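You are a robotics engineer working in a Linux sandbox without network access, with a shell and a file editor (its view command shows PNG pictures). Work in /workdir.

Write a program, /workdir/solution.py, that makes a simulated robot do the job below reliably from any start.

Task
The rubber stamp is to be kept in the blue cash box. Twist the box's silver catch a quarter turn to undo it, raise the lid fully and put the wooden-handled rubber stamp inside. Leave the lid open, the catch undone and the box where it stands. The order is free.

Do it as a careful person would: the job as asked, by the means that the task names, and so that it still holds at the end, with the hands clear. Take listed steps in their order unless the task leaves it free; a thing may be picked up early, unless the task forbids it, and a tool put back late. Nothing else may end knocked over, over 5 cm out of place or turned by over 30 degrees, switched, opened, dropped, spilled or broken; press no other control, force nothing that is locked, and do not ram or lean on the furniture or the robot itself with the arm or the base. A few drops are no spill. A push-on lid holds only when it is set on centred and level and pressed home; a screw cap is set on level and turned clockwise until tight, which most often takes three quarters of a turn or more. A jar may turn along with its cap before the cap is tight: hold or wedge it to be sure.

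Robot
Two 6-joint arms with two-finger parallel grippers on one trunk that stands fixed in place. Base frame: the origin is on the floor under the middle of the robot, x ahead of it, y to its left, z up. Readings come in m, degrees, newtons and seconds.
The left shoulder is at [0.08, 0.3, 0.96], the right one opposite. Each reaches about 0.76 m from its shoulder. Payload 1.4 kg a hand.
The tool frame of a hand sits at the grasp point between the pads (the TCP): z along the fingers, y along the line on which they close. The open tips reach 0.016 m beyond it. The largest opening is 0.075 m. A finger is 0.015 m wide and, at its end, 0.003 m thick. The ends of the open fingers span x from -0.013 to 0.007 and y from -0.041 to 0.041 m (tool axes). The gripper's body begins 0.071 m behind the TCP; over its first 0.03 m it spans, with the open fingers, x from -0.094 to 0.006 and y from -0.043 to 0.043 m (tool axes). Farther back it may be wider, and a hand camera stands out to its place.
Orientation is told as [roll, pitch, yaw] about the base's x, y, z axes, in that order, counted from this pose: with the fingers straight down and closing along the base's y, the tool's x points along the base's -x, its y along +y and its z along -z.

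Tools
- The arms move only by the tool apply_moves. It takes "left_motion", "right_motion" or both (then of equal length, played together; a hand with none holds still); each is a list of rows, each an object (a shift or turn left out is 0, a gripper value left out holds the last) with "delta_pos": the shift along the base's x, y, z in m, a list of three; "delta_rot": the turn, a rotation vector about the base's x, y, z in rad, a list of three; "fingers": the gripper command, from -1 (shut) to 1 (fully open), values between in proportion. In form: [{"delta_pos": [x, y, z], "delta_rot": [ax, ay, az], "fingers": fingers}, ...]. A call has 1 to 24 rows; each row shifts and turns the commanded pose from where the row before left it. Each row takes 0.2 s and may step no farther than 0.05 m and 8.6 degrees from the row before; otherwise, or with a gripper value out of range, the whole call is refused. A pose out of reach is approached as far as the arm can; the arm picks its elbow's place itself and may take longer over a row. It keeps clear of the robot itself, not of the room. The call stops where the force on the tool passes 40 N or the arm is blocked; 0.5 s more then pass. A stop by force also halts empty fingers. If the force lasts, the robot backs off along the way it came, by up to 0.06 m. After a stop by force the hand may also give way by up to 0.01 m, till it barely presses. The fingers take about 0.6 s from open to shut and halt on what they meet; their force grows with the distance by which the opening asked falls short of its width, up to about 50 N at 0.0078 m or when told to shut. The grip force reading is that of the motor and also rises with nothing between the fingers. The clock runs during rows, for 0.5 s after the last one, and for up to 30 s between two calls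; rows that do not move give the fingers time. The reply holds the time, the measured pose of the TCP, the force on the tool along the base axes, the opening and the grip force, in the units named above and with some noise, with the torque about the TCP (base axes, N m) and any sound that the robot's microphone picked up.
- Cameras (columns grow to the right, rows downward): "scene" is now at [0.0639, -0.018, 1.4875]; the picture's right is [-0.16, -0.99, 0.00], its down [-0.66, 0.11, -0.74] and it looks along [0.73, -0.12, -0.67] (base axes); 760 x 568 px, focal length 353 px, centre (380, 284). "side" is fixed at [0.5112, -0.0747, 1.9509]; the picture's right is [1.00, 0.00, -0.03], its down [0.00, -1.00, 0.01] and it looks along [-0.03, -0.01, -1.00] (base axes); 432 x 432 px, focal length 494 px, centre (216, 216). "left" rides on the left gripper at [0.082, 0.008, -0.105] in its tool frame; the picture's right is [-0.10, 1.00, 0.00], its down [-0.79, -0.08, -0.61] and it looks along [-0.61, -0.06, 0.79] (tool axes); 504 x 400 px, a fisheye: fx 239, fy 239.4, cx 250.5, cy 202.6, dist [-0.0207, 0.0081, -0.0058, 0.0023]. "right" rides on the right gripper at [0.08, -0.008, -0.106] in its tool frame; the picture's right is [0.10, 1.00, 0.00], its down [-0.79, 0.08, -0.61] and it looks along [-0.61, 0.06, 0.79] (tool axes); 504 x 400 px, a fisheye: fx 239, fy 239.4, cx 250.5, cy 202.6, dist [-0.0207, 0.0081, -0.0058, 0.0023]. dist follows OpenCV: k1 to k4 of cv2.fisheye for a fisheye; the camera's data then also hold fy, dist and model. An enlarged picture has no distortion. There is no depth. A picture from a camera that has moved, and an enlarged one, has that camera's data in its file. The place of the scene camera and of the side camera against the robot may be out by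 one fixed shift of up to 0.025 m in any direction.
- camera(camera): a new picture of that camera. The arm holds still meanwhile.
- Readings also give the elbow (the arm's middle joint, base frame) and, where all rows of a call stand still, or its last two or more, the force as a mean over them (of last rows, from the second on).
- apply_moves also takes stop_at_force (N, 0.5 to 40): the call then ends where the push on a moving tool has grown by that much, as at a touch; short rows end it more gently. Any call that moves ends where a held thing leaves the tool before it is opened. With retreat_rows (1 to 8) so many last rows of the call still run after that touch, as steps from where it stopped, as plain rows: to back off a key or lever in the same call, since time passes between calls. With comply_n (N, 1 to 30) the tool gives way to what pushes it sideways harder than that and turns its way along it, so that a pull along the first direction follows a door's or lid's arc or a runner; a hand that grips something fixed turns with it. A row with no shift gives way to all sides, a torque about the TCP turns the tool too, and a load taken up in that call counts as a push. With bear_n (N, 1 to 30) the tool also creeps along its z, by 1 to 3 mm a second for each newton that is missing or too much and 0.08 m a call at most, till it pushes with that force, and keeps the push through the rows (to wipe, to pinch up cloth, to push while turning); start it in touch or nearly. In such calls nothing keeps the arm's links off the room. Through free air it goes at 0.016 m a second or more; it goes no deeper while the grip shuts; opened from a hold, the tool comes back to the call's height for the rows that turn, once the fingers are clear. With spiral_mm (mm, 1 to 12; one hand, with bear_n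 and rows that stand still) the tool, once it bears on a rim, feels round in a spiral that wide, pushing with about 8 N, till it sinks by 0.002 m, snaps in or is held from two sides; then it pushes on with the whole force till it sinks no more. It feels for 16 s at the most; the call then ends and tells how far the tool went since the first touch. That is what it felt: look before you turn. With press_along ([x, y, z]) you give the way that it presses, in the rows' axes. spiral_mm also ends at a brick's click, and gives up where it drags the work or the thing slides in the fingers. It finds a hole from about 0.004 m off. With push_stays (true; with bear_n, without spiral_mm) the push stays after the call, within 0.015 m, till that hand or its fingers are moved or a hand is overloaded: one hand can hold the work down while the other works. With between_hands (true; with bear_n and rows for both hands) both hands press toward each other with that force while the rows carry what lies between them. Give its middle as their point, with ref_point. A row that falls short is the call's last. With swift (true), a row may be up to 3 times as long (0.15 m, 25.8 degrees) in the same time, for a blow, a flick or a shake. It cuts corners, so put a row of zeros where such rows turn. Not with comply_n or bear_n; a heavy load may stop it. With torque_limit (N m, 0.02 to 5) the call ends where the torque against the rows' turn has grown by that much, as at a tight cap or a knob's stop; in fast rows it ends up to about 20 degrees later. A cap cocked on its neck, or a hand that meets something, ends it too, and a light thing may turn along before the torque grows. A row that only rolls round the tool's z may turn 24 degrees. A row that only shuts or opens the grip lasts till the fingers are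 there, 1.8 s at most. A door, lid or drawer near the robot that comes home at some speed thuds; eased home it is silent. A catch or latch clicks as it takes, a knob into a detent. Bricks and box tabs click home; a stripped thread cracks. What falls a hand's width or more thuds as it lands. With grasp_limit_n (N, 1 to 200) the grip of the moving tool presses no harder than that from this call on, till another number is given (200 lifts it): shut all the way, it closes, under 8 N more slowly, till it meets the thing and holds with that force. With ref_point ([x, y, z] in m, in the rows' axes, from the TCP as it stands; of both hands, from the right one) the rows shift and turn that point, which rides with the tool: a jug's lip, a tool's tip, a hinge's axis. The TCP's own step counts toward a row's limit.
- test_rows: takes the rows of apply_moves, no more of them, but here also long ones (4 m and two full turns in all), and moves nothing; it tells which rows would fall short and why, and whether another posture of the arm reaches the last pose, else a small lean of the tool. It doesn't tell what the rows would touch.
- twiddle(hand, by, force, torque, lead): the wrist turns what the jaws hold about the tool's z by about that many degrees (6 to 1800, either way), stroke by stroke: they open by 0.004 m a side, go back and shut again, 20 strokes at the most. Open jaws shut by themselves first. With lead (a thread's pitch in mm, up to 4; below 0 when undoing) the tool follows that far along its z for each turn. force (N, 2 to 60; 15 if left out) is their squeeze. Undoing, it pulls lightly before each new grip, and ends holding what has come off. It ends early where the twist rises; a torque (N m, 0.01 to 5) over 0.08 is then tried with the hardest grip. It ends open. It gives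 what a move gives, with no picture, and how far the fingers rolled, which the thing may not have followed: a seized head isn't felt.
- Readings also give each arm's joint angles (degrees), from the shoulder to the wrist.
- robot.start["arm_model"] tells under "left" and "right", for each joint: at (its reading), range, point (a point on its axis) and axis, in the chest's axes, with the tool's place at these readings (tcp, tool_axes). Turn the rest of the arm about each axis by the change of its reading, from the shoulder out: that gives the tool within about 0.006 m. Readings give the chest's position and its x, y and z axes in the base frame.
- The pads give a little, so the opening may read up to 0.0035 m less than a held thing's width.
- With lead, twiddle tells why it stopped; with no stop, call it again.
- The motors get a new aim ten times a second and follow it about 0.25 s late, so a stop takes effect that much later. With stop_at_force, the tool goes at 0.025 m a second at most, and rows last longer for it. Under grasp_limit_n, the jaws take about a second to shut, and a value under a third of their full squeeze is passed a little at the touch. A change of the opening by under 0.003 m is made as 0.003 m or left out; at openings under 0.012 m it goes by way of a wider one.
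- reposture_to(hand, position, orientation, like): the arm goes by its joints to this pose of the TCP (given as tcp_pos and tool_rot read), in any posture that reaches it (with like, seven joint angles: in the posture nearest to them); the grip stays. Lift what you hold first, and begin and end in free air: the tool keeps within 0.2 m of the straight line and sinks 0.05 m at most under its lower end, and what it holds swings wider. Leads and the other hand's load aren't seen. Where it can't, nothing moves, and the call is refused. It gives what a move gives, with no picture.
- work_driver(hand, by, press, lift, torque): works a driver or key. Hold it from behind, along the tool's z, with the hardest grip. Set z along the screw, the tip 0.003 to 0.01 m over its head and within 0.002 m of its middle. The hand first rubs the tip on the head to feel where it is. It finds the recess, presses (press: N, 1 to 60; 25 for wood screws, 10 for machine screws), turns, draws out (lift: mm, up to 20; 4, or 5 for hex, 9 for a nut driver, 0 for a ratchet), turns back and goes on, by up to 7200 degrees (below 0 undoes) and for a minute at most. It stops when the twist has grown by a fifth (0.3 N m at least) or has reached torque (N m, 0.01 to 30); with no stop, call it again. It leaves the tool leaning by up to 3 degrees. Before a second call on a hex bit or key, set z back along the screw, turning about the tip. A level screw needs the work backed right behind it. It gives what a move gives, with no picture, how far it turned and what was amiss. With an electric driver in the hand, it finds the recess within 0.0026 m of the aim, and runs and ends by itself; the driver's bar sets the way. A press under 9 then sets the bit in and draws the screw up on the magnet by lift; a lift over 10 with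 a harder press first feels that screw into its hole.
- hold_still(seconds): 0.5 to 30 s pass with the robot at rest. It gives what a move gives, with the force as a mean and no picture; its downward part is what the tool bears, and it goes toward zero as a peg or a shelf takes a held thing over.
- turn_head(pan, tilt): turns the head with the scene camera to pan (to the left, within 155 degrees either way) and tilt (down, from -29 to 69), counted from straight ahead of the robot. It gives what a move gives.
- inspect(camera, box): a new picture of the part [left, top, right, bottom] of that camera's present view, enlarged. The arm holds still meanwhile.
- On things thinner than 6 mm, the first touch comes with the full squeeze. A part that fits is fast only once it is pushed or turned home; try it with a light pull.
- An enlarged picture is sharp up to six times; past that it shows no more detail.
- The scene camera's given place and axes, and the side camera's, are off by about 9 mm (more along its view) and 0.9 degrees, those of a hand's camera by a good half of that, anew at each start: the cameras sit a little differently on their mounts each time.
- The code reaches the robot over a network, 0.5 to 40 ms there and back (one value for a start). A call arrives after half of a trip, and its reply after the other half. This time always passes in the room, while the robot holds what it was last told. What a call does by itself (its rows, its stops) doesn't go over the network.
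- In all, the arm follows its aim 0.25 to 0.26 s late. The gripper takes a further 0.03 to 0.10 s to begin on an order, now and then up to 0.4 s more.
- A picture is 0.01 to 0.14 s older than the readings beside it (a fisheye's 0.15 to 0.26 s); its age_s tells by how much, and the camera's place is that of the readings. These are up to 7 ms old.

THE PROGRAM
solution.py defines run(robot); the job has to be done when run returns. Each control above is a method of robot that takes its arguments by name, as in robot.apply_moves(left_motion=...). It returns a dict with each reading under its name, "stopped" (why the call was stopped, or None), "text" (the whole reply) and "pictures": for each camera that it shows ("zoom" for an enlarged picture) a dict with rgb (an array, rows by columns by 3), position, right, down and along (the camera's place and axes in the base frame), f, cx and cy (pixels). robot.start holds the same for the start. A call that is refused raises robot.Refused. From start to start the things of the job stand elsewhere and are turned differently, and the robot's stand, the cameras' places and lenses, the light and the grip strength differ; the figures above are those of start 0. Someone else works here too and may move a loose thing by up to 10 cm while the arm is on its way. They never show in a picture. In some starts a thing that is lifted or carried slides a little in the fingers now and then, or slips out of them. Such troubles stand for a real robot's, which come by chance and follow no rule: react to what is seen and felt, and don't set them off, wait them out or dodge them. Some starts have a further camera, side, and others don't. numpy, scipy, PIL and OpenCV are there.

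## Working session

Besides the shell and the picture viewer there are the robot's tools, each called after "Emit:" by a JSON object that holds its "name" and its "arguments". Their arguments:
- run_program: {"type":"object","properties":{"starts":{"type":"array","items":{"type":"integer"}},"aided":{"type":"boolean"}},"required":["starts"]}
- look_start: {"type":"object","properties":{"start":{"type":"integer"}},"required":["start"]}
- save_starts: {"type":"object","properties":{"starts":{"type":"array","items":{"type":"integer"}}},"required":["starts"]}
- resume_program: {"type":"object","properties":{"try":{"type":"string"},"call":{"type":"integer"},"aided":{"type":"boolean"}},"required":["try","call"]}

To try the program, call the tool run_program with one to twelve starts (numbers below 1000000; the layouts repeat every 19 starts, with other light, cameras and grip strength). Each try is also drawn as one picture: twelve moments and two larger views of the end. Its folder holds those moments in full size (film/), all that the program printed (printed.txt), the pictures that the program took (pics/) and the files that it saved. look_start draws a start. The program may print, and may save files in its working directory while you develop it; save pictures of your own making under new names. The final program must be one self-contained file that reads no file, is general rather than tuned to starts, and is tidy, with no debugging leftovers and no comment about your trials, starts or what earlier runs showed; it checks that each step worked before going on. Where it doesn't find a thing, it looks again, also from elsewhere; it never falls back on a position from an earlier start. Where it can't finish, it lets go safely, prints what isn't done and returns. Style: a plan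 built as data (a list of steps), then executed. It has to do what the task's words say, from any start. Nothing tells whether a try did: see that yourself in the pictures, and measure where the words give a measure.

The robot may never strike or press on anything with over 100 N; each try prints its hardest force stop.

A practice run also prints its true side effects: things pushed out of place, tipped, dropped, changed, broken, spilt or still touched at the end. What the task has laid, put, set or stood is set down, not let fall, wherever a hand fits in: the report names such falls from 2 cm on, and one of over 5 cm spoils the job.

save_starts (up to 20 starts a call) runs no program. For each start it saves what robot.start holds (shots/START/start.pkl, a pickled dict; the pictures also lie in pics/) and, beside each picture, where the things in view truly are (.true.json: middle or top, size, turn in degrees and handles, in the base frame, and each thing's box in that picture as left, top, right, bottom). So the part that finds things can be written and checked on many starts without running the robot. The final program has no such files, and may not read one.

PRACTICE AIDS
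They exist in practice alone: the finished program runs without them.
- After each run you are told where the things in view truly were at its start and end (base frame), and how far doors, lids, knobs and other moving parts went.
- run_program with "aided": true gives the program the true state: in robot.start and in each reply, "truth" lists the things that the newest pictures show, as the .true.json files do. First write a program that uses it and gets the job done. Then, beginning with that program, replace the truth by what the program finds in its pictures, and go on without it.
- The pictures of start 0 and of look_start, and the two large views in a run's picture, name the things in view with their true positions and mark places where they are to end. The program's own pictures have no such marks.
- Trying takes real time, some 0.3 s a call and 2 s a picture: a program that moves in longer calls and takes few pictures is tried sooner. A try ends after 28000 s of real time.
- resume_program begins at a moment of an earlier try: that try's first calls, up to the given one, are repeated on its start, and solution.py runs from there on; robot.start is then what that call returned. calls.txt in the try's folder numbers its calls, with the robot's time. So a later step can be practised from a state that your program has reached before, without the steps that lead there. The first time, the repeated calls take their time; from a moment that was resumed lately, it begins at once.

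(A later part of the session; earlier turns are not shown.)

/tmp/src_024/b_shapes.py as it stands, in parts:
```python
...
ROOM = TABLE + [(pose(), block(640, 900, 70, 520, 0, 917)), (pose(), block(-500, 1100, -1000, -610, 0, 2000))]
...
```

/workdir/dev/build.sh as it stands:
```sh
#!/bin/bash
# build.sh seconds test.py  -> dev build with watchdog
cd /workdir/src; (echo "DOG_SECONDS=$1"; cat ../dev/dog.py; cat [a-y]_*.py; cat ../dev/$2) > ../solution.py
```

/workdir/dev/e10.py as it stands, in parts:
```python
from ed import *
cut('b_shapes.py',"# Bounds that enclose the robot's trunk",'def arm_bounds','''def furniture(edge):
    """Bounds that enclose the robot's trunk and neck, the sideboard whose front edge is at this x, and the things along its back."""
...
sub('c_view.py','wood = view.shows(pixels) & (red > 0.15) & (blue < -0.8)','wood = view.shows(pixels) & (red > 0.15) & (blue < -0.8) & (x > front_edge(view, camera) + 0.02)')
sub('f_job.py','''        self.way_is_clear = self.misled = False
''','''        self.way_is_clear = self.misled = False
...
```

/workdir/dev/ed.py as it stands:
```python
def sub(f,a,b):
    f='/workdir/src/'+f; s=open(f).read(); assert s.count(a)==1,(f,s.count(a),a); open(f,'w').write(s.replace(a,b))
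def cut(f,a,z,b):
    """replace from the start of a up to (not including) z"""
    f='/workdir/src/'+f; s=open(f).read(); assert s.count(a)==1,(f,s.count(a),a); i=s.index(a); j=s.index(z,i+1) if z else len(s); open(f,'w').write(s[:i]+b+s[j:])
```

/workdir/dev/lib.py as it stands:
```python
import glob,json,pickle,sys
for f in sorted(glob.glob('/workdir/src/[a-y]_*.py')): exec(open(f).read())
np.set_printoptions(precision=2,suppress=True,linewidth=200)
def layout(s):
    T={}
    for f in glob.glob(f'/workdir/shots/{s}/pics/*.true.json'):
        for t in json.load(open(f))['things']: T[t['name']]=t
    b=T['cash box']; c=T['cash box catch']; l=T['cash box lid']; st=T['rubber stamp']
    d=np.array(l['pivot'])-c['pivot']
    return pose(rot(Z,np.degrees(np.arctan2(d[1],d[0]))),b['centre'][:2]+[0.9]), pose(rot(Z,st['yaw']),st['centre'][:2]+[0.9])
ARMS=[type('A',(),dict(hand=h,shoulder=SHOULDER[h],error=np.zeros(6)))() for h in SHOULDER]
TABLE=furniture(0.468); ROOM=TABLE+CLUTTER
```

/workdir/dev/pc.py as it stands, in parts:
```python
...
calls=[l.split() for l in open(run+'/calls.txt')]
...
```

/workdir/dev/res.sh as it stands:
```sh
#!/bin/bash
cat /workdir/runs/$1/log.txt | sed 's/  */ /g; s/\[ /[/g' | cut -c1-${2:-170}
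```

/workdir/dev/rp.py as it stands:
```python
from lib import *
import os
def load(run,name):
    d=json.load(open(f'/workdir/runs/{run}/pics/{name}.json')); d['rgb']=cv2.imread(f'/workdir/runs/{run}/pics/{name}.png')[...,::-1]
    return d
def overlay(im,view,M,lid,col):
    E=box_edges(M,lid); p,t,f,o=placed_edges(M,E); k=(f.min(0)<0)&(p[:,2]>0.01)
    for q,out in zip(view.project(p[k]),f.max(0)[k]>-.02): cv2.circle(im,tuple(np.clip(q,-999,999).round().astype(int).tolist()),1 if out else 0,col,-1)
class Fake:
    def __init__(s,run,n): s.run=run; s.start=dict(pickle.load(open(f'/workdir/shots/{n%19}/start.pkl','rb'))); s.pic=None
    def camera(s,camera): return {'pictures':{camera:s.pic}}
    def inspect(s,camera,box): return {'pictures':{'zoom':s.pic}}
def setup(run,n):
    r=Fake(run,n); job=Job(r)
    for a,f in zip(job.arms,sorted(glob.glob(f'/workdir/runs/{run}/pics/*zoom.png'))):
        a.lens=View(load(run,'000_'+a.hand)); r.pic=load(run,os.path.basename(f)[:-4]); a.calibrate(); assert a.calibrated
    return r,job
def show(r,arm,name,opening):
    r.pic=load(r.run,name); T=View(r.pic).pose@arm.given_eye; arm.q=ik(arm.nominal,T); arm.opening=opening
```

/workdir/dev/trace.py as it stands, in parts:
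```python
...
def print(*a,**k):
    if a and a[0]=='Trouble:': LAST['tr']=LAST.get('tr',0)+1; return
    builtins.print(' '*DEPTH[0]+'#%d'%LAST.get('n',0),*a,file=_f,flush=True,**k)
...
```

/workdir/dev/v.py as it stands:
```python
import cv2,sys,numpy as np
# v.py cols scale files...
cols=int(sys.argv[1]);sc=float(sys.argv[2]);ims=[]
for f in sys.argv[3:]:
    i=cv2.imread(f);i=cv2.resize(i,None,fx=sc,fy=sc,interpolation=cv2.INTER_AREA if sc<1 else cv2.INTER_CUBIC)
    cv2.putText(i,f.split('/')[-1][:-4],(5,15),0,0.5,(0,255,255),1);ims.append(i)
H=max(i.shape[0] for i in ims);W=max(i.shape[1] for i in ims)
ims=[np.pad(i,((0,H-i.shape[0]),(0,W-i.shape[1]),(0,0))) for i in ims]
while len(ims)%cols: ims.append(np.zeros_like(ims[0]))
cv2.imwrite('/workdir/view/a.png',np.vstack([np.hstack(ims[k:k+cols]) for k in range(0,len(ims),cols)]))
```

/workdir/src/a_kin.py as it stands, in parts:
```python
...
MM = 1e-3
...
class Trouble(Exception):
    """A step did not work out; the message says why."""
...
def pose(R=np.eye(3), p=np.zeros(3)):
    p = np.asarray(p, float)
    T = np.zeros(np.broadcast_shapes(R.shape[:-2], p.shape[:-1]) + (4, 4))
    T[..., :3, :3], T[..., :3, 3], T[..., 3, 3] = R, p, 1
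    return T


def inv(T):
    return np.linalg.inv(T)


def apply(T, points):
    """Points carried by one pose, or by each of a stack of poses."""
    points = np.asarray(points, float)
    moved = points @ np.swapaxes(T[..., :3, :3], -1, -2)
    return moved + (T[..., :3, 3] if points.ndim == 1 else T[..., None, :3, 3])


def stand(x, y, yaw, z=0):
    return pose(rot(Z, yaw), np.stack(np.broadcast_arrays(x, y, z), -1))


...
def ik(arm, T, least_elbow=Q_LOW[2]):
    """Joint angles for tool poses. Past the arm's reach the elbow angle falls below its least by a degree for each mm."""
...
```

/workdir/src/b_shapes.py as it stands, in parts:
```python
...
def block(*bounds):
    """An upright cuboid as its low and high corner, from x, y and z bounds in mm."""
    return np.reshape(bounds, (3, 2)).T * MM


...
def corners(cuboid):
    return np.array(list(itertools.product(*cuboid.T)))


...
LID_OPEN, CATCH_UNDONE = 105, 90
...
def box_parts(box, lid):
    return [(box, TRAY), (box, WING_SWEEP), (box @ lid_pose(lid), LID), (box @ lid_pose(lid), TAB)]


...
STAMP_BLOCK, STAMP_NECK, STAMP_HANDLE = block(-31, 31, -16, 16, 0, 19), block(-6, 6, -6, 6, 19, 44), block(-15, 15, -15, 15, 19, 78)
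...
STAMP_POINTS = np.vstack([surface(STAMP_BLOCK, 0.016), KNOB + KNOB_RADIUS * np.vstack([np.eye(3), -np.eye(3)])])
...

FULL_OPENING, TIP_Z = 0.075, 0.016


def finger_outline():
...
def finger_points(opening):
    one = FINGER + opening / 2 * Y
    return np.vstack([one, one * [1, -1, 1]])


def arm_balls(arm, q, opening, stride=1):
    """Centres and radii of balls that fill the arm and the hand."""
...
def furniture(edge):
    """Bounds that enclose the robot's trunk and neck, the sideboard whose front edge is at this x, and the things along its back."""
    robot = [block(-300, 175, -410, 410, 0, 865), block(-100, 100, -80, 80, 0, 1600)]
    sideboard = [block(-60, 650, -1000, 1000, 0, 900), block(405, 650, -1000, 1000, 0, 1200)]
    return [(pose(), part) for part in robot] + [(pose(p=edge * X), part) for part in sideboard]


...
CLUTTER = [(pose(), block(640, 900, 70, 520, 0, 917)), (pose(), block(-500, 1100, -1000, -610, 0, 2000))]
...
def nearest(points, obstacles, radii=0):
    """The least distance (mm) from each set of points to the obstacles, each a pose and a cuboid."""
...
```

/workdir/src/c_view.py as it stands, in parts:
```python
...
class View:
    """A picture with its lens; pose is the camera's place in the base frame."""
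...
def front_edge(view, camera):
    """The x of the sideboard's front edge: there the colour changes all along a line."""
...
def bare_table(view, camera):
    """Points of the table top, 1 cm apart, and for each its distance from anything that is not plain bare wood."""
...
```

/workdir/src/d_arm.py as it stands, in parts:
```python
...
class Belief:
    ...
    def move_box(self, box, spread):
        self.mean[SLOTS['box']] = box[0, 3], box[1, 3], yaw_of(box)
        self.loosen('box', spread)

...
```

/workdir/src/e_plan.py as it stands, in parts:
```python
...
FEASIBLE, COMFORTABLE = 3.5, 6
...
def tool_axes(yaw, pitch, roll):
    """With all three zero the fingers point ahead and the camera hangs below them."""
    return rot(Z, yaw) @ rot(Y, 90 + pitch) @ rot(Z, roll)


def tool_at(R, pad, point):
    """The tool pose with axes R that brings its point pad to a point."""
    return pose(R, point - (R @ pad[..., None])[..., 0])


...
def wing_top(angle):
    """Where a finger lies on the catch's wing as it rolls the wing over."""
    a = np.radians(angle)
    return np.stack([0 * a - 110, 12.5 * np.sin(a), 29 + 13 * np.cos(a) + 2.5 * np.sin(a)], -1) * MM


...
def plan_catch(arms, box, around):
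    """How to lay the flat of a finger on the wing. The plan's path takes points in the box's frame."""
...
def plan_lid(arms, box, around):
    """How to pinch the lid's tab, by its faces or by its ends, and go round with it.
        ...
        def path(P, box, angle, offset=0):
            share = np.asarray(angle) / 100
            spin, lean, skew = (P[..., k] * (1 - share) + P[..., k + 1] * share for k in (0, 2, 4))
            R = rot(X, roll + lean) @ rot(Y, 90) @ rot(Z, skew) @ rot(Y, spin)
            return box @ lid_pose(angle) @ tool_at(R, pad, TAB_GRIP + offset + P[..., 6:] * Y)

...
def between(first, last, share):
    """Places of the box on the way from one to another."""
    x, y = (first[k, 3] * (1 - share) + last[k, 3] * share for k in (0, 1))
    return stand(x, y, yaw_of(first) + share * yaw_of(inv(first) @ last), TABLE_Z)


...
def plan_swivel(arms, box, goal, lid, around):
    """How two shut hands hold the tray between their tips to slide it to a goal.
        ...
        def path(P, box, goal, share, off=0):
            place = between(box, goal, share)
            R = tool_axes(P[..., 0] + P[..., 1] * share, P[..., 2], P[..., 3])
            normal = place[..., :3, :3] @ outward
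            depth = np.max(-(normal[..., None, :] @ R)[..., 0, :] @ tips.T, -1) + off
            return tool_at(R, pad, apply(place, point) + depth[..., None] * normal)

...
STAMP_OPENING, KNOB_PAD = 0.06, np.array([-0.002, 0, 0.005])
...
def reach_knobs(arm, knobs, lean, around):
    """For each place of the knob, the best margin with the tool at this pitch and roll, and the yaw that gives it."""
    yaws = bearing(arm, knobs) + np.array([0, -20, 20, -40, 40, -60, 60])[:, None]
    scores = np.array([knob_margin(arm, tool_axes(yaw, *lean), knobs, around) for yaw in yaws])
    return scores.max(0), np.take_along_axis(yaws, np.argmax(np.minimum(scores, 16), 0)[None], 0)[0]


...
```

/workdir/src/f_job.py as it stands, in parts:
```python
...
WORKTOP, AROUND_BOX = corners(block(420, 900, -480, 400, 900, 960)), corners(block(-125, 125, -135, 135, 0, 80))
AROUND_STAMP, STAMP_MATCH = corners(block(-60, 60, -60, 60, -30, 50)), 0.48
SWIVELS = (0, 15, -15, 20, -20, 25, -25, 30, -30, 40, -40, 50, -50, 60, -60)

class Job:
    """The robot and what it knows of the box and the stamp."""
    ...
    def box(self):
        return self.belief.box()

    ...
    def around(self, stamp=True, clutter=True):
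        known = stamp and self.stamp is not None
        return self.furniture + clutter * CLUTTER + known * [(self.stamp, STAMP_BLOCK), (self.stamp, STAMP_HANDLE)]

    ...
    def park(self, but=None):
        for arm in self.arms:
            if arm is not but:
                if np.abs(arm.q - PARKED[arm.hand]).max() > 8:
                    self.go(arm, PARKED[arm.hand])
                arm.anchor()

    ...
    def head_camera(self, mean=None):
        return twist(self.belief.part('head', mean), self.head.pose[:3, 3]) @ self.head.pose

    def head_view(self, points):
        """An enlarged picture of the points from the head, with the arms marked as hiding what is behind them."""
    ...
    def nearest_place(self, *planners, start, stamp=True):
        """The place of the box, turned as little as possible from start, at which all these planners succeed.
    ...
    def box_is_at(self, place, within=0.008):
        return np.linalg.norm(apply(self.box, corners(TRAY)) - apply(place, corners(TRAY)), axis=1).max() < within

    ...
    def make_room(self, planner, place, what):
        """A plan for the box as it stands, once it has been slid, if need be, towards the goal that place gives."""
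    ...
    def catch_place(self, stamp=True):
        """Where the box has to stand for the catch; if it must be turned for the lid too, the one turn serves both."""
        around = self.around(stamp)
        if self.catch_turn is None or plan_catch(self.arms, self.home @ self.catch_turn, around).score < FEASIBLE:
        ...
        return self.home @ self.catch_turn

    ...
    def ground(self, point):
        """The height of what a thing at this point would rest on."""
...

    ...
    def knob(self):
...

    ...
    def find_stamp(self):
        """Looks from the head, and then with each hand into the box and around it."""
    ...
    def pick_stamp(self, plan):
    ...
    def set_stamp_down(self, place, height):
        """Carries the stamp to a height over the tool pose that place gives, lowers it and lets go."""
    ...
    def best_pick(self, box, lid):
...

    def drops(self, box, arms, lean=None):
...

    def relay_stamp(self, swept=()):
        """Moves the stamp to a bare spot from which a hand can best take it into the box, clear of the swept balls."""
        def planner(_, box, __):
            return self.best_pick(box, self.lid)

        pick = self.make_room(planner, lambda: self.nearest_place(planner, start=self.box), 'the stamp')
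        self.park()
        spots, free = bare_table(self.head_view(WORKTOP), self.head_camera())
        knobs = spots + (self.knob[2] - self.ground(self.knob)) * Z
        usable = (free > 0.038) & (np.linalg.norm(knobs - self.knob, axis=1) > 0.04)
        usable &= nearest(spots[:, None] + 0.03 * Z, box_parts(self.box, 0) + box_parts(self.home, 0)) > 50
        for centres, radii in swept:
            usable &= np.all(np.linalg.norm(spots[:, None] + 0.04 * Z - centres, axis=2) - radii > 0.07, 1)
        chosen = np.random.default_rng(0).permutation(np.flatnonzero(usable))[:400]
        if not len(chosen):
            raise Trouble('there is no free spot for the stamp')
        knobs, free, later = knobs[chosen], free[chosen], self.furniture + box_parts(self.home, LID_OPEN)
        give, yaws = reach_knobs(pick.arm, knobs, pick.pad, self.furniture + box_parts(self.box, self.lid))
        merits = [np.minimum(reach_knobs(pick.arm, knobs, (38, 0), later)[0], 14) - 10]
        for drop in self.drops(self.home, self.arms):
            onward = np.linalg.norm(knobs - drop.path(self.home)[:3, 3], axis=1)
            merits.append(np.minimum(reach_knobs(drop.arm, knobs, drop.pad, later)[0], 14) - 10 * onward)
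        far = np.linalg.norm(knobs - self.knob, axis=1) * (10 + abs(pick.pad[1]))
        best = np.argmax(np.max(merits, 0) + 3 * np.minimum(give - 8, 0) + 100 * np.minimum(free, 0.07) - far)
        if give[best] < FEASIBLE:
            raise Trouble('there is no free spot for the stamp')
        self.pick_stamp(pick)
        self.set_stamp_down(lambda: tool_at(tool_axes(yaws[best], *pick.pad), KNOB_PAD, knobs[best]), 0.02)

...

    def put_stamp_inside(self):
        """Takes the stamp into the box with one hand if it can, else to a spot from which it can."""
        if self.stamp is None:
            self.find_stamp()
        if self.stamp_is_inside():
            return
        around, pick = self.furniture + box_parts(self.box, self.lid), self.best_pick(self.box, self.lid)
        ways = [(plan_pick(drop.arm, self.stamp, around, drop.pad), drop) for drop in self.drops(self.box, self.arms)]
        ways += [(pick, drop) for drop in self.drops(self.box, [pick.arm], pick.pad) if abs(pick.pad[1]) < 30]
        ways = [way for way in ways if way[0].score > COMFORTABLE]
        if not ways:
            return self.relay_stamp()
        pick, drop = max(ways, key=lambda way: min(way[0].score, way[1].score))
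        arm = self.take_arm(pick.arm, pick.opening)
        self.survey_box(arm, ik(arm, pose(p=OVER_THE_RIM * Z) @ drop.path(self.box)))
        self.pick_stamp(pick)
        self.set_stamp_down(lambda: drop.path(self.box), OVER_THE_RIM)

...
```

```bash
cd /workdir/dev; cat > e11.py <<'EOF'
from ed import *
cut('f_job.py','    def relay_stamp(self, swept=()):','    def put_stamp_inside','''    def free_spots(self, places):
        """Some bare spots clear of the box in these places: where the knob would be, and how much room there is."""
        self.park()
        spots, room = bare_table(self.head_view(WORKTOP), self.head_camera())
        knobs = spots + (self.knob[2] - self.ground(self.knob)) * Z
        usable = (room > 0.038) & (np.linalg.norm(knobs - self.knob, axis=1) > 0.04)
        usable &= nearest(spots[:, None] + 0.03 * Z, [part for place in places for part in box_parts(place, 0)]) > 55
        chosen = np.random.default_rng(0).permutation(np.flatnonzero(usable))[:400]
        if not len(chosen):
            raise Trouble('there is no free spot for the stamp')
        return knobs[chosen], room[chosen]

    def relay_stamp(self, places=(), plans=(), hinders=lambda stamp: False):
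        """Moves the stamp to a bare spot from which a hand can best take it into the box.

        It has to leave room for the box in further places, and should be out of the way of the plans.
        """
        def planner(_, box, __):
            return self.best_pick(box, self.lid)

        pick = self.make_room(planner, lambda: self.nearest_place(planner, start=self.box), 'the stamp')
        knobs, room = self.free_spots([self.box, self.home, *places])
        later = self.furniture + box_parts(self.home, LID_OPEN)
        give, yaws = reach_knobs(pick.arm, knobs, pick.pad, self.furniture + box_parts(self.box, self.lid))
        ease = [np.minimum(reach_knobs(pick.arm, knobs, (38, 0), later)[0], 14) - 10]
        for drop in self.drops(self.home, self.arms):
            onward = np.linalg.norm(knobs - drop.path(self.home)[:3, 3], axis=1)
            ease.append(np.minimum(reach_knobs(drop.arm, knobs, drop.pad, later)[0], 14) - 10 * onward)
        gaps = np.full(len(knobs), 50.)
        for plan in plans:
            centres, radii = arm_balls(plan.arm, ik(plan.arm, plan.tools), plan.opening, 5)
            gaps = np.minimum(gaps, nearest(centres - knobs[:, None, None], [(pose(), AROUND_KNOB)], radii).min(1))
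        far = np.linalg.norm(knobs - self.knob, axis=1) * (10 + abs(pick.pad[1]))
        merit = np.max(ease, 0) + 3 * np.minimum(give - 8, 0) + 100 * np.minimum(room, 0.07) - far + gaps / 4
        merit[give < FEASIBLE] = -np.inf
        for _ in range(5):
            best = np.argmax(merit)
            tool = tool_at(tool_axes(yaws[best], *pick.pad), KNOB_PAD, knobs[best])
            if merit[best] > -np.inf and (gaps[best] > 25 or not hinders(tool @ inv(pick.path(self.knob)) @ self.stamp)):
                self.pick_stamp(pick)
                return self.set_stamp_down(lambda: tool, 0.02)
            merit[np.linalg.norm(knobs - knobs[best], axis=1) < 0.05] = -np.inf
        raise Trouble('there is no free spot for the stamp')

    def clear_the_way(self):
        """Moves the stamp first if it is in the way of the work on the box, or awkward to take once the lid is up."""
        if self.stamp is None:
            self.find_stamp()
        place, around = self.catch_place(stamp=False), self.around(stamp=False)
        slides = [] if self.box_is_at(place) else [(self.home, place), (place, self.home)]

        def work(around):
            swivels = [plan for slide in slides for plan in plan_swivel(self.arms, *slide, 0, around)]
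            return [plan_catch(self.arms, place, around), plan_lid(self.arms, place, around)] + swivels

        def hinders(stamp, enough=FEASIBLE):
            return any(plan.score < min(free.score - 1.5, enough) for plan, free in zip(work(around + stamp_parts(stamp)), freely))

        freely, later = work(around), self.best_pick(self.home, LID_OPEN)
        places = [between(self.home, place, share) for share in (0.3, 0.6, 1)]
        hit = slides and nearest(apply(self.stamp, STAMP_POINTS), [part for box in places for part in box_parts(box, 0)]) < 15
        if hit or later.score < 10 or abs(later.pad[1]) > 15 or hinders(self.stamp, COMFORTABLE):
            self.relay_stamp(places, freely, hinders)
        self.way_is_clear = True

''')
sub('f_job.py','''        known = stamp and self.stamp is not None
        return self.furniture + clutter * CLUTTER + known * [(self.stamp, STAMP_BLOCK), (self.stamp, STAMP_HANDLE)]''','''        return self.furniture + clutter * CLUTTER + (stamp and self.stamp is not None) * stamp_parts(self.stamp)''')
sub('f_job.py','''AROUND_STAMP, STAMP_MATCH = corners(block(-60, 60, -60, 60, -30, 50)), 0.48
''','''AROUND_STAMP, AROUND_KNOB = corners(block(-60, 60, -60, 60, -30, 50)), block(-22, 22, -22, 22, -63, 15)
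STAMP_MATCH = 0.48
''')
sub('b_shapes.py','''
FULL_OPENING, TIP_Z = 0.075, 0.016
''','''

def stamp_parts(stamp):
    return [(stamp, STAMP_BLOCK), (stamp, STAMP_HANDLE)]


FULL_OPENING, TIP_Z = 0.075, 0.016
''')
EOF
python3 e11.py; cat > t10.py <<'EOF'
# offline decision of clear_the_way with a head picture from a run
from rp import *
import time
def go(run,name,L,edge,dx=0,dy=0):
    B,S=layout(L); r=Fake(run,L); job=Job(r); job.belief.move_box(B,np.zeros(3)); job.stamp=S; job.box_found=True
    job.furniture=furniture(edge); v=View(load(run,name)); job.park=lambda but=None:0; job.head_view=lambda p:v
    cam=pose(p=[edge-front_edge(v,v.pose),dy,0])@v.pose; job.head_camera=lambda:cam
    job.pick_stamp=lambda p:print('  pick',p.arm.hand,round(p.score,1))
    job.set_stamp_down=lambda pl,h:print('  down',apply(pl(),KNOB_PAD))
    t=time.time(); print(L,S[:2,3])
    try: job.clear_the_way()
    except Trouble as e: print('  !',e)
    print('  %.0fs'%(time.time()-t))
go('029_start31','031_zoom',12,.42)
go('029_start30','028_zoom',11,.47)
go('024_start40','017_zoom',2,.47)
go('029_start34','017_zoom',15,.47)
EOF
timeout 550 python3 t10.py
```

```text
12 [ 0.62 -0.15]
  pick right 14.0
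  down [ 0.48 -0.15  0.96]
  41s
11 [ 0.77 -0.03]
  pick right 7.5
  down [ 0.69 -0.06  0.96]
  29s
2 [ 0.8 -0.1]
  pick right 3.4
  down [ 0.73 -0.29  0.96]
  37s
15 [ 0.66 -0.2 ]
  pick right 14.0
  down [ 0.68 -0.29  0.96]
  6s
```

```bash
cd /workdir/dev; cat > e12.py <<'EOF'
from ed import *
sub('f_job.py','gaps = np.full(len(knobs), 50.)','gaps = np.full(len(knobs), 100.)')
sub('f_job.py','- far + gaps / 4','- far + np.minimum(gaps, 35) / 5 + gaps / 20')
EOF
python3 e12.py; timeout 550 python3 t10.py; ./build.sh 1500 trace.py; OMP_NUM_THREADS=1 timeout 300 python3 mock.py 6 | tail -5
```

```text
12 [ 0.62 -0.15]
  pick right 14.0
  down [ 0.48 -0.15  0.96]
  44s
11 [ 0.77 -0.03]
  pick right 7.5
  down [ 0.69 -0.06  0.96]
  32s
2 [ 0.8 -0.1]
  pick right 3.4
  down [ 0.73 -0.29  0.96]
  41s
15 [ 0.66 -0.2 ]
  pick right 14.0
  down [ 0.68 -0.29  0.96]
  6s
mock ok 6 49 calls 176 rows
```

Emit:
{"name": "run_program", "arguments": {"starts": [50,35,36,37], "aided": true}}

```text
start 50: the program ran to its end; ended at 406 s after 231 calls; force stops 0; side effects: none; picture: runs/030_start50/film.png
truly, at the start (base frame, m): cash box catch middle [0.685, 0.111, 0.937], turned to 0.0 degrees (shut 0.0, open 90.0); cash box lid middle [0.594, 0.095, 0.976], turned to -0.0 degrees (shut 0.0, open 105.0); rubber stamp middle [0.624, -0.15, 0.939], turned 19.0 degrees; cash box middle [0.591, 0.091, 0.927], turned -167.0 degrees; stock card middle [0.52, 0.49, 0.9], turned -90.0 degrees; microfibre cloth middle [0.651, -0.429, 0.903], its own corners [[0.481, -0.595, 0.903], [0.805, -0.597, 0.904], [0.813, -0.274, 0.903], [0.49, -0.272, 0.905]], 100% lying open; top side drawer unit drawer middle [0.662, 0.3, 0.773], slid to 0.0 (shut 0.0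, open 0.475); ink pad middle [0.71, 0.4, 0.908], turned 0.0 degrees; side cupboard door middle [0.465, -0.302, 0.485], turned to 0.0 degrees (shut 0.0, open 108.0); second side drawer unit drawer middle [0.662, 0.3, 0.619], slid to 0.0 (shut 0.0, open 0.475)
truly, at the end (base frame, m): cash box catch middle [0.689, 0.103, 0.927], turned to 90.0 degrees (shut 0.0, open 90.0); cash box lid middle [0.466, 0.063, 1.038], turned to 105.0 degrees (shut 0.0, open 105.0); rubber stamp middle [0.589, 0.121, 0.943], turned 10.0 degrees; cash box middle [0.594, 0.089, 0.927], turned -167.0 degrees; stock card middle [0.52, 0.49, 0.9], turned -90.0 degrees; microfibre cloth middle [0.651, -0.429, 0.903], its own corners [[0.481, -0.595, 0.903], [0.805, -0.597, 0.904], [0.813, -0.274, 0.903], [0.49, -0.272, 0.905]], 100% lying open; ink pad middle [0.71, 0.4, 0.908], turned 0.0 degrees
truly, parts that move: cash box catch turns from 0 (shut) to 90 (open) degrees: 0 at the start, 0 to 90 on the way, 90 at the end; cash box lid turns from 0 (shut) to 105 (open) degrees: -0 at the start, -0 to 105 on the way, 105 at the end; top side drawer unit drawer slides from 0 (shut) to 475 (open) mm: 0 at the start, 0 to 0 on the way, 0 at the end; side cupboard door turns from 0 (shut) to 108 (open) degrees: 0 at the start, 0 to 0 on the way, 0 at the end; second side drawer unit drawer slides from 0 (shut) to 475 (open) mm: 0 at the start, 0 to 0 on the way, 0 at the end; stapler arm turns from 0 (shut) to 9 (open) degrees: -0 at the start, -0 to -0 on the way, -0 at the end

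start 35: the program ran to its end; ended at 206 s after 157 calls; force stops 0; side effects: none; picture: runs/030_start35/film.png
truly, at the start (base frame, m): cash box catch middle [0.724, 0.228, 0.937], turned to 0.0 degrees (shut 0.0, open 90.0); cash box lid middle [0.698, 0.14, 0.976], turned to -0.0 degrees (shut 0.0, open 105.0); rubber stamp middle [0.708, -0.176, 0.939], turned 126.0 degrees; cash box middle [0.7, 0.135, 0.927], turned -103.0 degrees; stock card middle [0.57, 0.44, 0.9], turned -90.0 degrees; top side drawer unit drawer middle [0.712, 0.25, 0.773], slid to 0.0 (shut 0.0, open 0.475); microfibre cloth middle [0.701, -0.479, 0.903], its own corners [[0.531, -0.645, 0.903], [0.855, -0.647, 0.904], [0.863, -0.324, 0.903], [0.54, -0.322, 0.905]], 100% lying open; ink pad middle [0.76, 0.35, 0.908], turned 0.0 degrees; coin middle [0.78, -0.14, 0.901], turned 60.0 degrees; second side drawer unit drawer middle [0.712, 0.25, 0.619], slid to 0.0 (shut 0.0, open 0.475); side cupboard door middle [0.515, -0.352, 0.485], turned to 0.0 degrees (shut 0.0, open 108.0); coin middle [0.78, -0.1, 0.901], turned 30.0 degrees
truly, at the end (base frame, m): cash box catch middle [0.722, 0.225, 0.927], turned to 90.0 degrees (shut 0.0, open 90.0); cash box lid middle [0.672, 0.004, 1.038], turned to 105.0 degrees (shut 0.0, open 105.0); rubber stamp middle [0.675, 0.138, 0.943], turned 131.0 degrees; cash box middle [0.698, 0.131, 0.927], turned -100.0 degrees; stock card middle [0.57, 0.44, 0.9], turned -90.0 degrees; microfibre cloth middle [0.701, -0.479, 0.903], its own corners [[0.531, -0.645, 0.903], [0.855, -0.647, 0.904], [0.863, -0.324, 0.903], [0.54, -0.322, 0.905]], 100% lying open
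truly, parts that move: cash box catch turns from 0 (shut) to 90 (open) degrees: 0 at the start, 0 to 90 on the way, 90 at the end; cash box lid turns from 0 (shut) to 105 (open) degrees: -0 at the start, -0 to 105 on the way, 105 at the end; top side drawer unit drawer slides from 0 (shut) to 475 (open) mm: 0 at the start, 0 to 0 on the way, 0 at the end; second side drawer unit drawer slides from 0 (shut) to 475 (open) mm: 0 at the start, 0 to 0 on the way, 0 at the end; side cupboard door turns from 0 (shut) to 108 (open) degrees: 0 at the start, 0 to 0 on the way, 0 at the end; stapler arm turns from 0 (shut) to 9 (open) degrees: -0 at the start, -0 to -0 on the way, -0 at the end

start 36: the program ran to its end; ended at 167 s after 125 calls; force stops 0; side effects: none; picture: runs/030_start36/film.png
truly, at the start (base frame, m): cash box catch middle [0.488, 0.101, 0.937], turned to 0.0 degrees (shut 0.0, open 90.0); cash box lid middle [0.58, 0.086, 0.976], turned to -0.0 degrees (shut 0.0, open 105.0); rubber stamp middle [0.728, -0.186, 0.939], turned 25.0 degrees; cash box middle [0.584, 0.088, 0.927], turned -7.0 degrees; stock card middle [0.57, 0.39, 0.9], turned -90.0 degrees; top side drawer unit drawer middle [0.712, 0.2, 0.773], slid to 0.0 (shut 0.0, open 0.475); ink pad middle [0.76, 0.3, 0.908], turned 0.0 degrees; microfibre cloth middle [0.701, -0.529, 0.903], its own corners [[0.531, -0.695, 0.903], [0.855, -0.697, 0.904], [0.863, -0.374, 0.903], [0.54, -0.372, 0.905]], 100% lying open; coin middle [0.78, -0.19, 0.901], turned 60.0 degrees; coin middle [0.78, -0.15, 0.901], turned 30.0 degrees; second side drawer unit drawer middle [0.712, 0.2, 0.619], slid to 0.0 (shut 0.0, open 0.475); side cupboard door middle [0.515, -0.402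, 0.485], turned to 0.0 degrees (shut 0.0, open 108.0); coin middle [0.78, -0.11, 0.901], turned 0.0 degrees
truly, at the end (base frame, m): cash box catch middle [0.49, 0.106, 0.929], turned to 79.7 degrees (shut 0.0, open 90.0); cash box lid middle [0.714, 0.07, 1.038], turned to 105.0 degrees (shut 0.0, open 105.0); rubber stamp middle [0.572, 0.084, 0.943], turned 46.0 degrees; cash box middle [0.585, 0.088, 0.927], turned -6.0 degrees; stock card middle [0.57, 0.39, 0.9], turned -90.0 degrees; microfibre cloth middle [0.701, -0.529, 0.903], its own corners [[0.531, -0.695, 0.903], [0.855, -0.697, 0.904], [0.863, -0.374, 0.903], [0.54, -0.372, 0.905]], 100% lying open
truly, parts that move: cash box catch turns from 0 (shut) to 90 (open) degrees: 0 at the start, 0 to 79.7 on the way, 79.7 at the end; cash box lid turns from 0 (shut) to 105 (open) degrees: -0 at the start, -0 to 105 on the way, 105 at the end; top side drawer unit drawer slides from 0 (shut) to 475 (open) mm: 0 at the start, 0 to 0 on the way, 0 at the end; second side drawer unit drawer slides from 0 (shut) to 475 (open) mm: 0 at the start, 0 to 0 on the way, 0 at the end; side cupboard door turns from 0 (shut) to 108 (open) degrees: 0 at the start, 0 to 0 on the way, 0 at the end; stapler arm turns from 0 (shut) to 9 (open) degrees: -0 at the start, -0 to -0 on the way, -0 at the end

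start 37: the program ran to its end; ended at 485 s after 221 calls; force stops 0; side effects: cash box was pushed out of place; picture: runs/030_start37/film.png
truly, at the start (base frame, m): cash box catch middle [0.684, -0.145, 0.937], turned to 0.0 degrees (shut 0.0, open 90.0); cash box lid middle [0.592, -0.133, 0.976], turned to -0.0 degrees (shut 0.0, open 105.0); rubber stamp middle [0.634, -0.344, 0.939], turned 121.0 degrees; cash box middle [0.588, -0.135, 0.927], turned 175.0 degrees; stock card middle [0.57, 0.29, 0.9], turned -90.0 degrees; ink pad middle [0.76, 0.2, 0.908], turned 0.0 degrees; top side drawer unit drawer middle [0.712, 0.1, 0.773], slid to 0.0 (shut 0.0, open 0.475)
truly, at the end (base frame, m): cash box catch middle [0.673, -0.089, 0.928], turned to 85.0 degrees (shut 0.0, open 90.0); cash box lid middle [0.493, -0.227, 1.038], turned to 105.0 degrees (shut 0.0, open 105.0); rubber stamp middle [0.535, 0.062, 0.939], turned 122.0 degrees; cash box middle [0.594, -0.145, 0.927], turned -140.0 degrees
truly, parts that move: cash box catch turns from 0 (shut) to 90 (open) degrees: 0 at the start, 0 to 86.1 on the way, 85 at the end; cash box lid turns from 0 (shut) to 105 (open) degrees: -0 at the start, -0 to 105 on the way, 105 at the end; top side drawer unit drawer slides from 0 (shut) to 475 (open) mm: 0 at the start, 0 to 0 on the way, 0 at the end; second side drawer unit drawer slides from 0 (shut) to 475 (open) mm: 0 at the start, 0 to 0 on the way, 0 at the end; stapler arm turns from 0 (shut) to 9 (open) degrees: -0 at the start, -0 to -0 on the way, -0 at the end
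```

```bash
cd /workdir; ./dev/res.sh 030_start37 140 | grep -v "see_box . True"; echo; ./dev/res.sh 030_start36 135 | grep -E "press|see_catch|False|!"|head -14; for s in 50 35; do echo == $s; ./dev/res.sh 030_start$s 135 | grep -E "False|!|creep|swivel|STOP|TEXT|make_room|END"; done
```

```text
 #16 tell_front 13.1 yaw 175 
 #16 spot_box True [587.6 -138.4] 175.0 lid 0 
 #19 tell_front 27.4 yaw 175 
 #23 tell_front 39.5 yaw 174 
#25 measure_box [594.4 -141.9] 174.1 [array([-0.3, 0.1, -0.2, -1.0, 0.7, 1.0]), array([-0.5, 0.0, 0.0, -1.2, 1.2, -2.0])] edge 0.476 12s
 #27 refit_stamp 0.70 [634.6 -350.2 963.0] up 1.0 
#27 find_stamp [634.6 -350.2 963.0] up 1.0 
 #27 nearest_place 50 [0.0 0.0] 32s
 #27 make_room the stamp 14.0 right 60 
 #28 relay_stamp ! there is no free spot for the stamp
 #29 spot_box True [594.7 -142.2] 174.3 lid 0 20s
 #29 make_room the stamp 14.0 right 60 
 #34 see_stamp 0.63 [638.3 -345.2 963.0] [0.634, -0.344, 0.939] 
 #39 see_stamp 0.81 [639.2 -344.5 963.0] [0.634, -0.344, 0.939] 
 #43 grip 30.0
 #46 check_grip 0.82 knob [0.2 -0.3 1.1] up 1.00 op 30.0 
 #46 pick_stamp right score 14.0 lean [40.0 0.0] op 30.0 T[c0 l-0 box [0.588, -0.135] 175 st [0.601, -0.342, 0.974] t1] 36s
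 #51 check_grip 0.88 knob [1.7 0.2 2.7] up 1.00 op 30.4 
 #59 see_stamp 0.74 [541.8 61.0 963.0] [0.535, 0.062, 0.939] 
 #59 relay_stamp T[c0 l-0 box [0.588, -0.135] 175 st [0.535, 0.062, 0.939] t0] 112s
#59 clear_the_way T[c0 l-0 box [0.588, -0.135] 175 st [0.535, 0.062, 0.939] t0] 139s
 #64 TEXT left hand out of reach, approached as far as the arm can: row 12 (row 12: the arm would meet the other arm; short by 0.015 m and 0
 #64 lead STOP l 34 mm 1 deg [-3.5 1.2 -1.0 0.0 1.8 -2.4]
 #64 swivel ! a pose was out of reach
 #68 spot_box True [592.7 -140.7] 174.7 lid 0 
 #82 see_box r False 0.46 tip [1.3 160.8 34.1] moved [0.1 -0.0 -0.5]
 #87 both [-3.7 -122.9 34.9] [-7.0 130.8 34.4] [0.588, -0.135] 175.0
 #88 lead l 52 mm 8 deg [-3.1 -1.1 0.3 -1.8 -5.6 -1.9]
 #88 both [21.3 -119.4 30.6] [-41.9 127.8 35.0] [0.587, -0.135] 175.0
 #89 lead l 53 mm 9 deg [-3.0 -0.9 0.0 -3.8 -5.8 -1.9]
 #89 lead r 46 mm 9 deg [3.2 0.7 -0.5 1.5 6.1 0.0]
 #89 both [27.3 -118.7 33.9] [-60.5 127.1 31.9] [0.581, -0.134] -179.0
 #90 lead l 50 mm 9 deg [-2.4 -0.6 -0.6 -4.7 -5.2 -2.1]
 #90 lead r 50 mm 10 deg [3.4 0.8 -0.2 2.1 6.3 -0.2]
 #90 both [30.2 -118.4 36.0] [-63.8 127.6 34.1] [0.581, -0.135] -167.0
 #91 lead l 48 mm 9 deg [-1.9 1.0 -1.9 -6.1 -3.7 -2.1]
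 #91 lead r 51 mm 10 deg [3.3 0.3 1.1 1.4 6.3 0.2]
 #91 both [33.2 -119.5 36.9] [-61.3 128.0 33.0] [0.584, -0.136] -155.0
 #92 both [36.6 -121.6 27.4] [-58.7 133.2 32.7] [0.584, -0.136] -155.0
 #93 both [50.2 -143.9 30.7] [-65.4 151.6 37.3] [0.584, -0.136] -155.0
 #96 spot_box True [589.1 -140.7] -154.8 lid 0 
 #96 swivel T[c0 l-0 box [0.584, -0.136] -155 st [0.535, 0.062, 0.939] t0] 80s
 #110 see_box r False 0.21 tip [-0.0 161.1 37.9] moved [-0.4 -0.2 -0.2]
 #115 both [64.3 -124.8 34.0] [-6.4 129.7 34.1] [0.584, -0.136] -155.0
 #116 both [73.5 -123.6 32.4] [-21.7 127.3 34.2] [0.586, -0.138] -151.0
 #117 both [74.0 -124.0 33.9] [-18.8 127.7 34.2] [0.59, -0.138] -140.0
 #118 both [75.9 -125.0 28.1] [-15.6 133.4 34.5] [0.59, -0.138] -140.0
 #119 both [78.6 -151.4 31.5] [-17.4 163.4 36.3] [0.59, -0.138] -140.0
 #122 spot_box True [594.5 -142.5] -139.6 lid 0 
 #122 swivel T[c0 l-0 box [0.59, -0.138] -140 st [0.535, 0.062, 0.939] t0] 57s
 #141 both [66.1 -124.7 34.5] [-3.4 135.2 33.4] [0.59, -0.138] -140.0
 #142 both [76.0 -123.7 33.1] [-12.5 133.3 39.2] [0.59, -0.136] -138.0
 #143 both [71.9 -124.6 30.3] [-9.5 138.9 39.3] [0.59, -0.136] -138.0
 #144 both [74.7 -151.5 30.9] [-9.2 165.4 39.0] [0.59, -0.136] -138.0
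 #147 spot_box True [594.9 -140.2] -137.4 lid 0 
 #147 swivel T[c0 l-0 box [0.59, -0.136] -138 st [0.535, 0.062, 0.939] t0] 55s
 #147 make_room the catch 5.1 left 75 202s
 #152 see_catch 5.0 T[c0 l-0 box [0.59, -0.136] -138 st [0.535, 0.062, 0.939] t0] 
 #165 press [-110.0 -0.9 42.2] off [0.7 -0.8 -2.0] c1 l-0 [0.59, -0.136]
 #166 lead l 54 mm 7 deg [0.0 2.9 0.5 4.3 0.6 1.2]
 #166 press [-110.0 -0.9 42.2] off [1.0 -0.3 -3.8] c2 l-0 [0.59, -0.136]
 #167 lead l 54 mm 7 deg [-0.3 3.2 0.1 4.1 1.1 1.2]
 #167 press [-110.0 2.1 42.2] off [1.5 -0.2 -3.5] c12 l-0 [0.59, -0.136]
 #168 lead l 53 mm 7 deg [-0.4 3.0 0.3 4.1 0.9 1.4]
 #168 press [-110.0 6.1 42.2] off [1.4 1.2 -5.1] c37 l-0 [0.59, -0.136]
 #169 lead l 49 mm 7 deg [-0.3 2.9 -0.5 4.9 0.5 1.2]
 #169 press [-110.0 10.1 42.2] off [1.9 2.4 -8.8] c64 l-0 [0.59, -0.136]
 #170 press [-110.0 14.1 42.2] off [1.9 1.0 -13.6] c86 l-0 [0.59, -0.136]
 #171 lead l 55 mm 9 deg [-0.2 1.6 2.1 5.7 0.6 1.3]
 #171 press [-107.0 12.5 31.5] off [-2.1 2.3 -2.2] c84 l-0 [0.59, -0.136]
 #176 see_catch 82.5 T[c85 l-0 box [0.59, -0.136] -138 st [0.535, 0.062, 0.939] t0] 
#176 undo_catch T[c85 l-0 box [0.59, -0.136] -138 st [0.535, 0.062, 0.939] t0] 244s
 #176 make_room the lid 7.8 left 27 
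 #183 see_box l False 0.65 tip [-125.1 -59.8 69.1] moved [0.1 -0.0 -0.2]
 #195 grip 17.6
 #196 press [-84.6 -61.9 111.5] off [1.6 -1.0 6.4] c85 l19 [0.591, -0.136]
 #197 press [-54.9 -61.9 166.8] off [11.6 0.0 7.1] c85 l39 [0.59, -0.143]
 #198 press [-18.6 -61.9 201.5] off [10.3 0.7 1.1] c85 l52 [0.589, -0.146]
 #199 press [25.9 -61.9 225.0] off [3.6 2.9 -0.3] c85 l66 [0.589, -0.146]
 #200 press [75.1 -61.9 235.2] off [-0.1 0.5 1.9] c85 l82 [0.586, -0.146]
 #201 press [125.2 -61.9 231.5] off [-4.7 -0.9 2.9] c85 l99 [0.595, -0.145]
 #201 follow_lid T[c85 l99 box [0.595, -0.145] -140 st [0.535, 0.062, 0.939] t0] 28s
 #205 spot_box True [597.4 -149.6] -139.5 lid 105 
#205 raise_lid T[c85 l105 box [0.594, -0.145] -140 st [0.535, 0.062, 0.939] t0] 71s
 #209 see_box l False 0.69 tip [140.7 -175.0 206.4] moved [0.0 0.0 0.0]
#209 swivel ! the box is not where it was seen
 #211 spot_box True [597.4 -149.6] -139.6 lid 105 
 #215 see_box l False 0.68 tip [146.1 -176.6 207.2] moved [0.0 0.0 0.0]
#215 swivel ! the box is not where it was seen
 #217 spot_box True [597.4 -149.6] -139.6 lid 105 
 #221 see_box l False 0.69 tip [143.0 -172.5 205.3] moved [1.9 2.6 -0.5]
#221 swivel ! the box is not where it was seen
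 #221 ABORT
 #221 END T[c85 l105 box [0.594, -0.145] -140 st [0.535, 0.062, 0.939] t0] 741s cpu 218s

 #32 see_catch -2.5 T[c0 l-0 box [0.584, 0.088] -7 st [0.728, -0.186, 0.939] t0] 
 #43 press [-110.0 -2.0 42.0] off [-0.7 -0.5 -1.1] c-0 l-0 [0.584, 0.088]
 #44 press [-110.0 -2.0 42.0] off [-0.4 0.1 -2.0] c-0 l-0 [0.584, 0.088]
 #45 press [-110.0 1.0 42.0] off [-0.4 1.4 -1.8] c13 l-0 [0.584, 0.088]
 #46 press [-110.0 5.0 42.0] off [-0.4 8.7 -9.3] c75 l-0 [0.584, 0.088]
 #47 press [-110.0 9.0 42.0] off [-0.1 7.2 -8.6] c75 l-0 [0.584, 0.088]
 #48 press [-107.0 12.5 31.5] off [-0.7 -0.7 0.0] c80 l-0 [0.584, 0.088]
 #53 see_catch 80.0 T[c80 l-0 box [0.584, 0.088] -7 st [0.728, -0.186, 0.939] t0] 
 #75 press [-84.6 -68.0 111.5] off [-3.2 2.7 -10.9] c80 l12 [0.584, 0.088]
 #76 press [-54.9 -68.0 166.8] off [-3.9 2.8 -6.9] c80 l33 [0.585, 0.088]
 #77 press [-18.6 -68.0 201.5] off [-3.5 3.3 -3.9] c80 l50 [0.585, 0.088]
 #78 press [25.9 -68.0 225.0] off [-2.5 3.9 -1.2] c80 l66 [0.585, 0.088]
 #79 press [75.1 -68.0 235.2] off [-2.6 3.2 1.2] c80 l82 [0.585, 0.088]
 #80 press [125.2 -68.0 231.5] off [-2.6 2.6 3.5] c80 l98 [0.585, 0.088]
== 50
 #27 make_room the stamp 14.0 right 60 
 #83 swivel T[c0 l-0 box [0.588, 0.083] -147 st [0.483, -0.207, 0.939] t0] 58s
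 #107 swivel T[c0 l-0 box [0.592, 0.088] -140 st [0.483, -0.207, 0.939] t0] 55s
 #107 make_room the catch 6.4 left 75 123s
 #136 make_room the lid 9.2 left 27 
#191 swivel T[c90 l105 box [0.594, 0.089] -167 st [0.483, -0.207, 0.939] t0] 56s
 #205 creep off [1.0 -3.1 2.0] q3 49
#231 END T[c90 l105 box [0.594, 0.089] -167 st [0.589, 0.121, 0.943] t0] 564s cpu 113s
== 35
 #27 make_room the catch 7.8 left 75 
 #56 make_room the lid 9.4 left 27 
 #86 make_room the stamp 13.9 right 60 
 #144 creep off [-0.8 1.3 -3.3] q3 27
 #149 creep off [-0.5 0.8 -3.0] q3 55
#157 END T[c90 l105 box [0.698, 0.131] -100 st [0.675, 0.138, 0.943] t0] 286s cpu 24s
```

```bash
cd /workdir; grep -h "see_catch [0-9]" runs/0[12]*/log.txt runs/030*/log.txt | awk '{for(i=1;i<=NF;i++) if($i=="see_catch"){s=$(i+1);t=$(i+2)}; sub("T\\[c","",t); if(t+0>60) printf "%s/%s ", s,t}'; echo; cd dev; cat > t11.py <<'EOF'
from rp import *
for L,turn in ((0,0),(1,0),(3,0),(5,0),(6,0),(7,0),(8,0),(10,0),(13,0),(15,0),(17,0),(18,50),(12,30)):
    B,S=layout(L); B=B@stand(0,0,turn); p=plan_catch(ARMS,B,ROOM)
    T=inv(B)@p.path(B,wing_top(90)+3*MM*X); P=apply(T,finger_points(p.opening)); k=(P[:,0]>-0.112)&(P[:,0]<-0.093); P=P[k]
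    low=P[np.argsort(P[:,2])[:3]]-wing_top(90)*[0,1,1]
    print(L,p.arm.hand[0],p.opening,'z axis',T[:3,2],'low',(low*1e3).round().astype(int).tolist())
EOF
python3 t11.py; ls ../runs/030_start37/pics | tail -12 | tr '\n' ' '
```

```text
92.5/90 62.5/62 92.5/90 92.5/90 80.0/90 82.5/90 95.0/90 70.0/90 97.5/90 90.0/90 85.0/88 100.0/90 90.0/90 90.0/90 80.0/90 85.0/84 85.0/90 90.0/90 90.0/90 90.0/90 90.0/90 87.5/90 90.0/90 87.5/90 87.5/88 87.5/90 80.0/80 82.5/85 85.0/90 
0 r 0 z axis [ 0.79 -0.57 -0.23] low [[-107, -11, -3], [-109, -10, -3], [-110, -9, -3]]
1 l 0.075 z axis [ 0.14  0.95 -0.27] low [[-110, 7, -1], [-112, 6, -1], [-107, 7, -1]]
3 l 0 z axis [ 0.84 -0.48 -0.24] low [[-106, -11, -4], [-108, -10, -3], [-109, -9, -3]]
5 l 0 z axis [ 0.81 -0.55 -0.21] low [[-107, -11, -3], [-108, -10, -3], [-110, -9, -3]]
6 l 0 z axis [ 0.81 -0.54 -0.24] low [[-107, -11, -4], [-108, -10, -3], [-110, -9, -3]]
7 l 0 z axis [ 0.81 -0.54 -0.24] low [[-107, -11, -4], [-108, -10, -3], [-110, -9, -3]]
8 l 0 z axis [ 0.93  0.15 -0.32] low [[-100, -8, -4], [-102, -8, -3], [-100, -5, -3]]
10 l 0.075 z axis [ 0.17  0.94 -0.29] low [[-110, 8, -1], [-112, 6, -1], [-107, 7, -1]]
13 l 0.075 z axis [ 0.79  0.58 -0.19] low [[-97, -3, -4], [-98, -4, -3], [-100, -6, -3]]
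15 l 0.075 z axis [ 0.8   0.56 -0.19] low [[-97, -3, -4], [-98, -5, -4], [-100, -6, -4]]
17 l 0 z axis [ 0.81 -0.54 -0.25] low [[-107, -11, -4], [-108, -10, -3], [-110, -9, -3]]
18 l 0.075 z axis [ 0.16  0.97 -0.2 ] low [[-111, -46, -3], [-104, -66, -3], [-103, -57, -2]]
12 l 0.075 z axis [ 0.17  0.94 -0.29] low [[-110, 8, -1], [-107, 7, -1], [-112, 6, -1]]
232_zoom.json 232_zoom.png 236_left.json 236_left.png 238_zoom.json 238_zoom.png 243_left.json 243_left.png 245_zoom.json 245_zoom.png 249_left.json 249_left.png 
```

```bash
cd /workdir; cat dev/pc.py; python3 - <<'EOF'
import cv2,numpy as np,glob
def at(run,call):
    n=0
    L=open(f'runs/{run}/calls.txt').read().split('\n')
    return L[call-1]
ims=[cv2.imread('runs/030_start37/pics/236_left.png')]
print(at('030_start37',209))
EOF
python3 dev/pc.py 030_start37 3 0.9 209 82 110 183; cp view/a.png view/b.png;  python3 dev/pc.py 028_start38 1 0.9 80; cp view/a.png view/c.png; python3 dev/pc.py 029_start34 1 0.9 61; python3 - <<'EOF'
import cv2,numpy as np
b,c,a=[cv2.imread('/workdir/view/%s.png'%k) for k in 'bca']
h,w=a.shape[:2]; b[h:2*h,w:2*w]=c; b[h:2*h,2*w:3*w]=a; cv2.imwrite('/workdir/view/a.png',b)
EOF
```

```text
import os,sys,subprocess
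# pc.py run cols scale call...   -> montage of the pictures taken at these calls
run='/workdir/runs/'+sys.argv[1]
calls=[l.split() for l in open(run+'/calls.txt')]
pics=sorted((f for f in os.listdir(run+'/pics') if f.endswith('png') and not f.startswith('000')),key=lambda f:int(f.split('_')[0]))
pc=dict(zip([int(c[0]) for c in calls if c[-1] in('camera','inspect')],pics))
fs=[run+'/pics/'+pc[max(k for k in pc if k<=int(n))] for n in sys.argv[4:]]
print([f.split('/')[-1] for f in fs]); subprocess.run(['python3','/workdir/dev/v.py',sys.argv[2],sys.argv[3]]+fs)
209 458.5 s camera
['236_left.png', '097_right.png', '129_right.png', '208_left.png']
['094_right.png']
['073_left.png']
```

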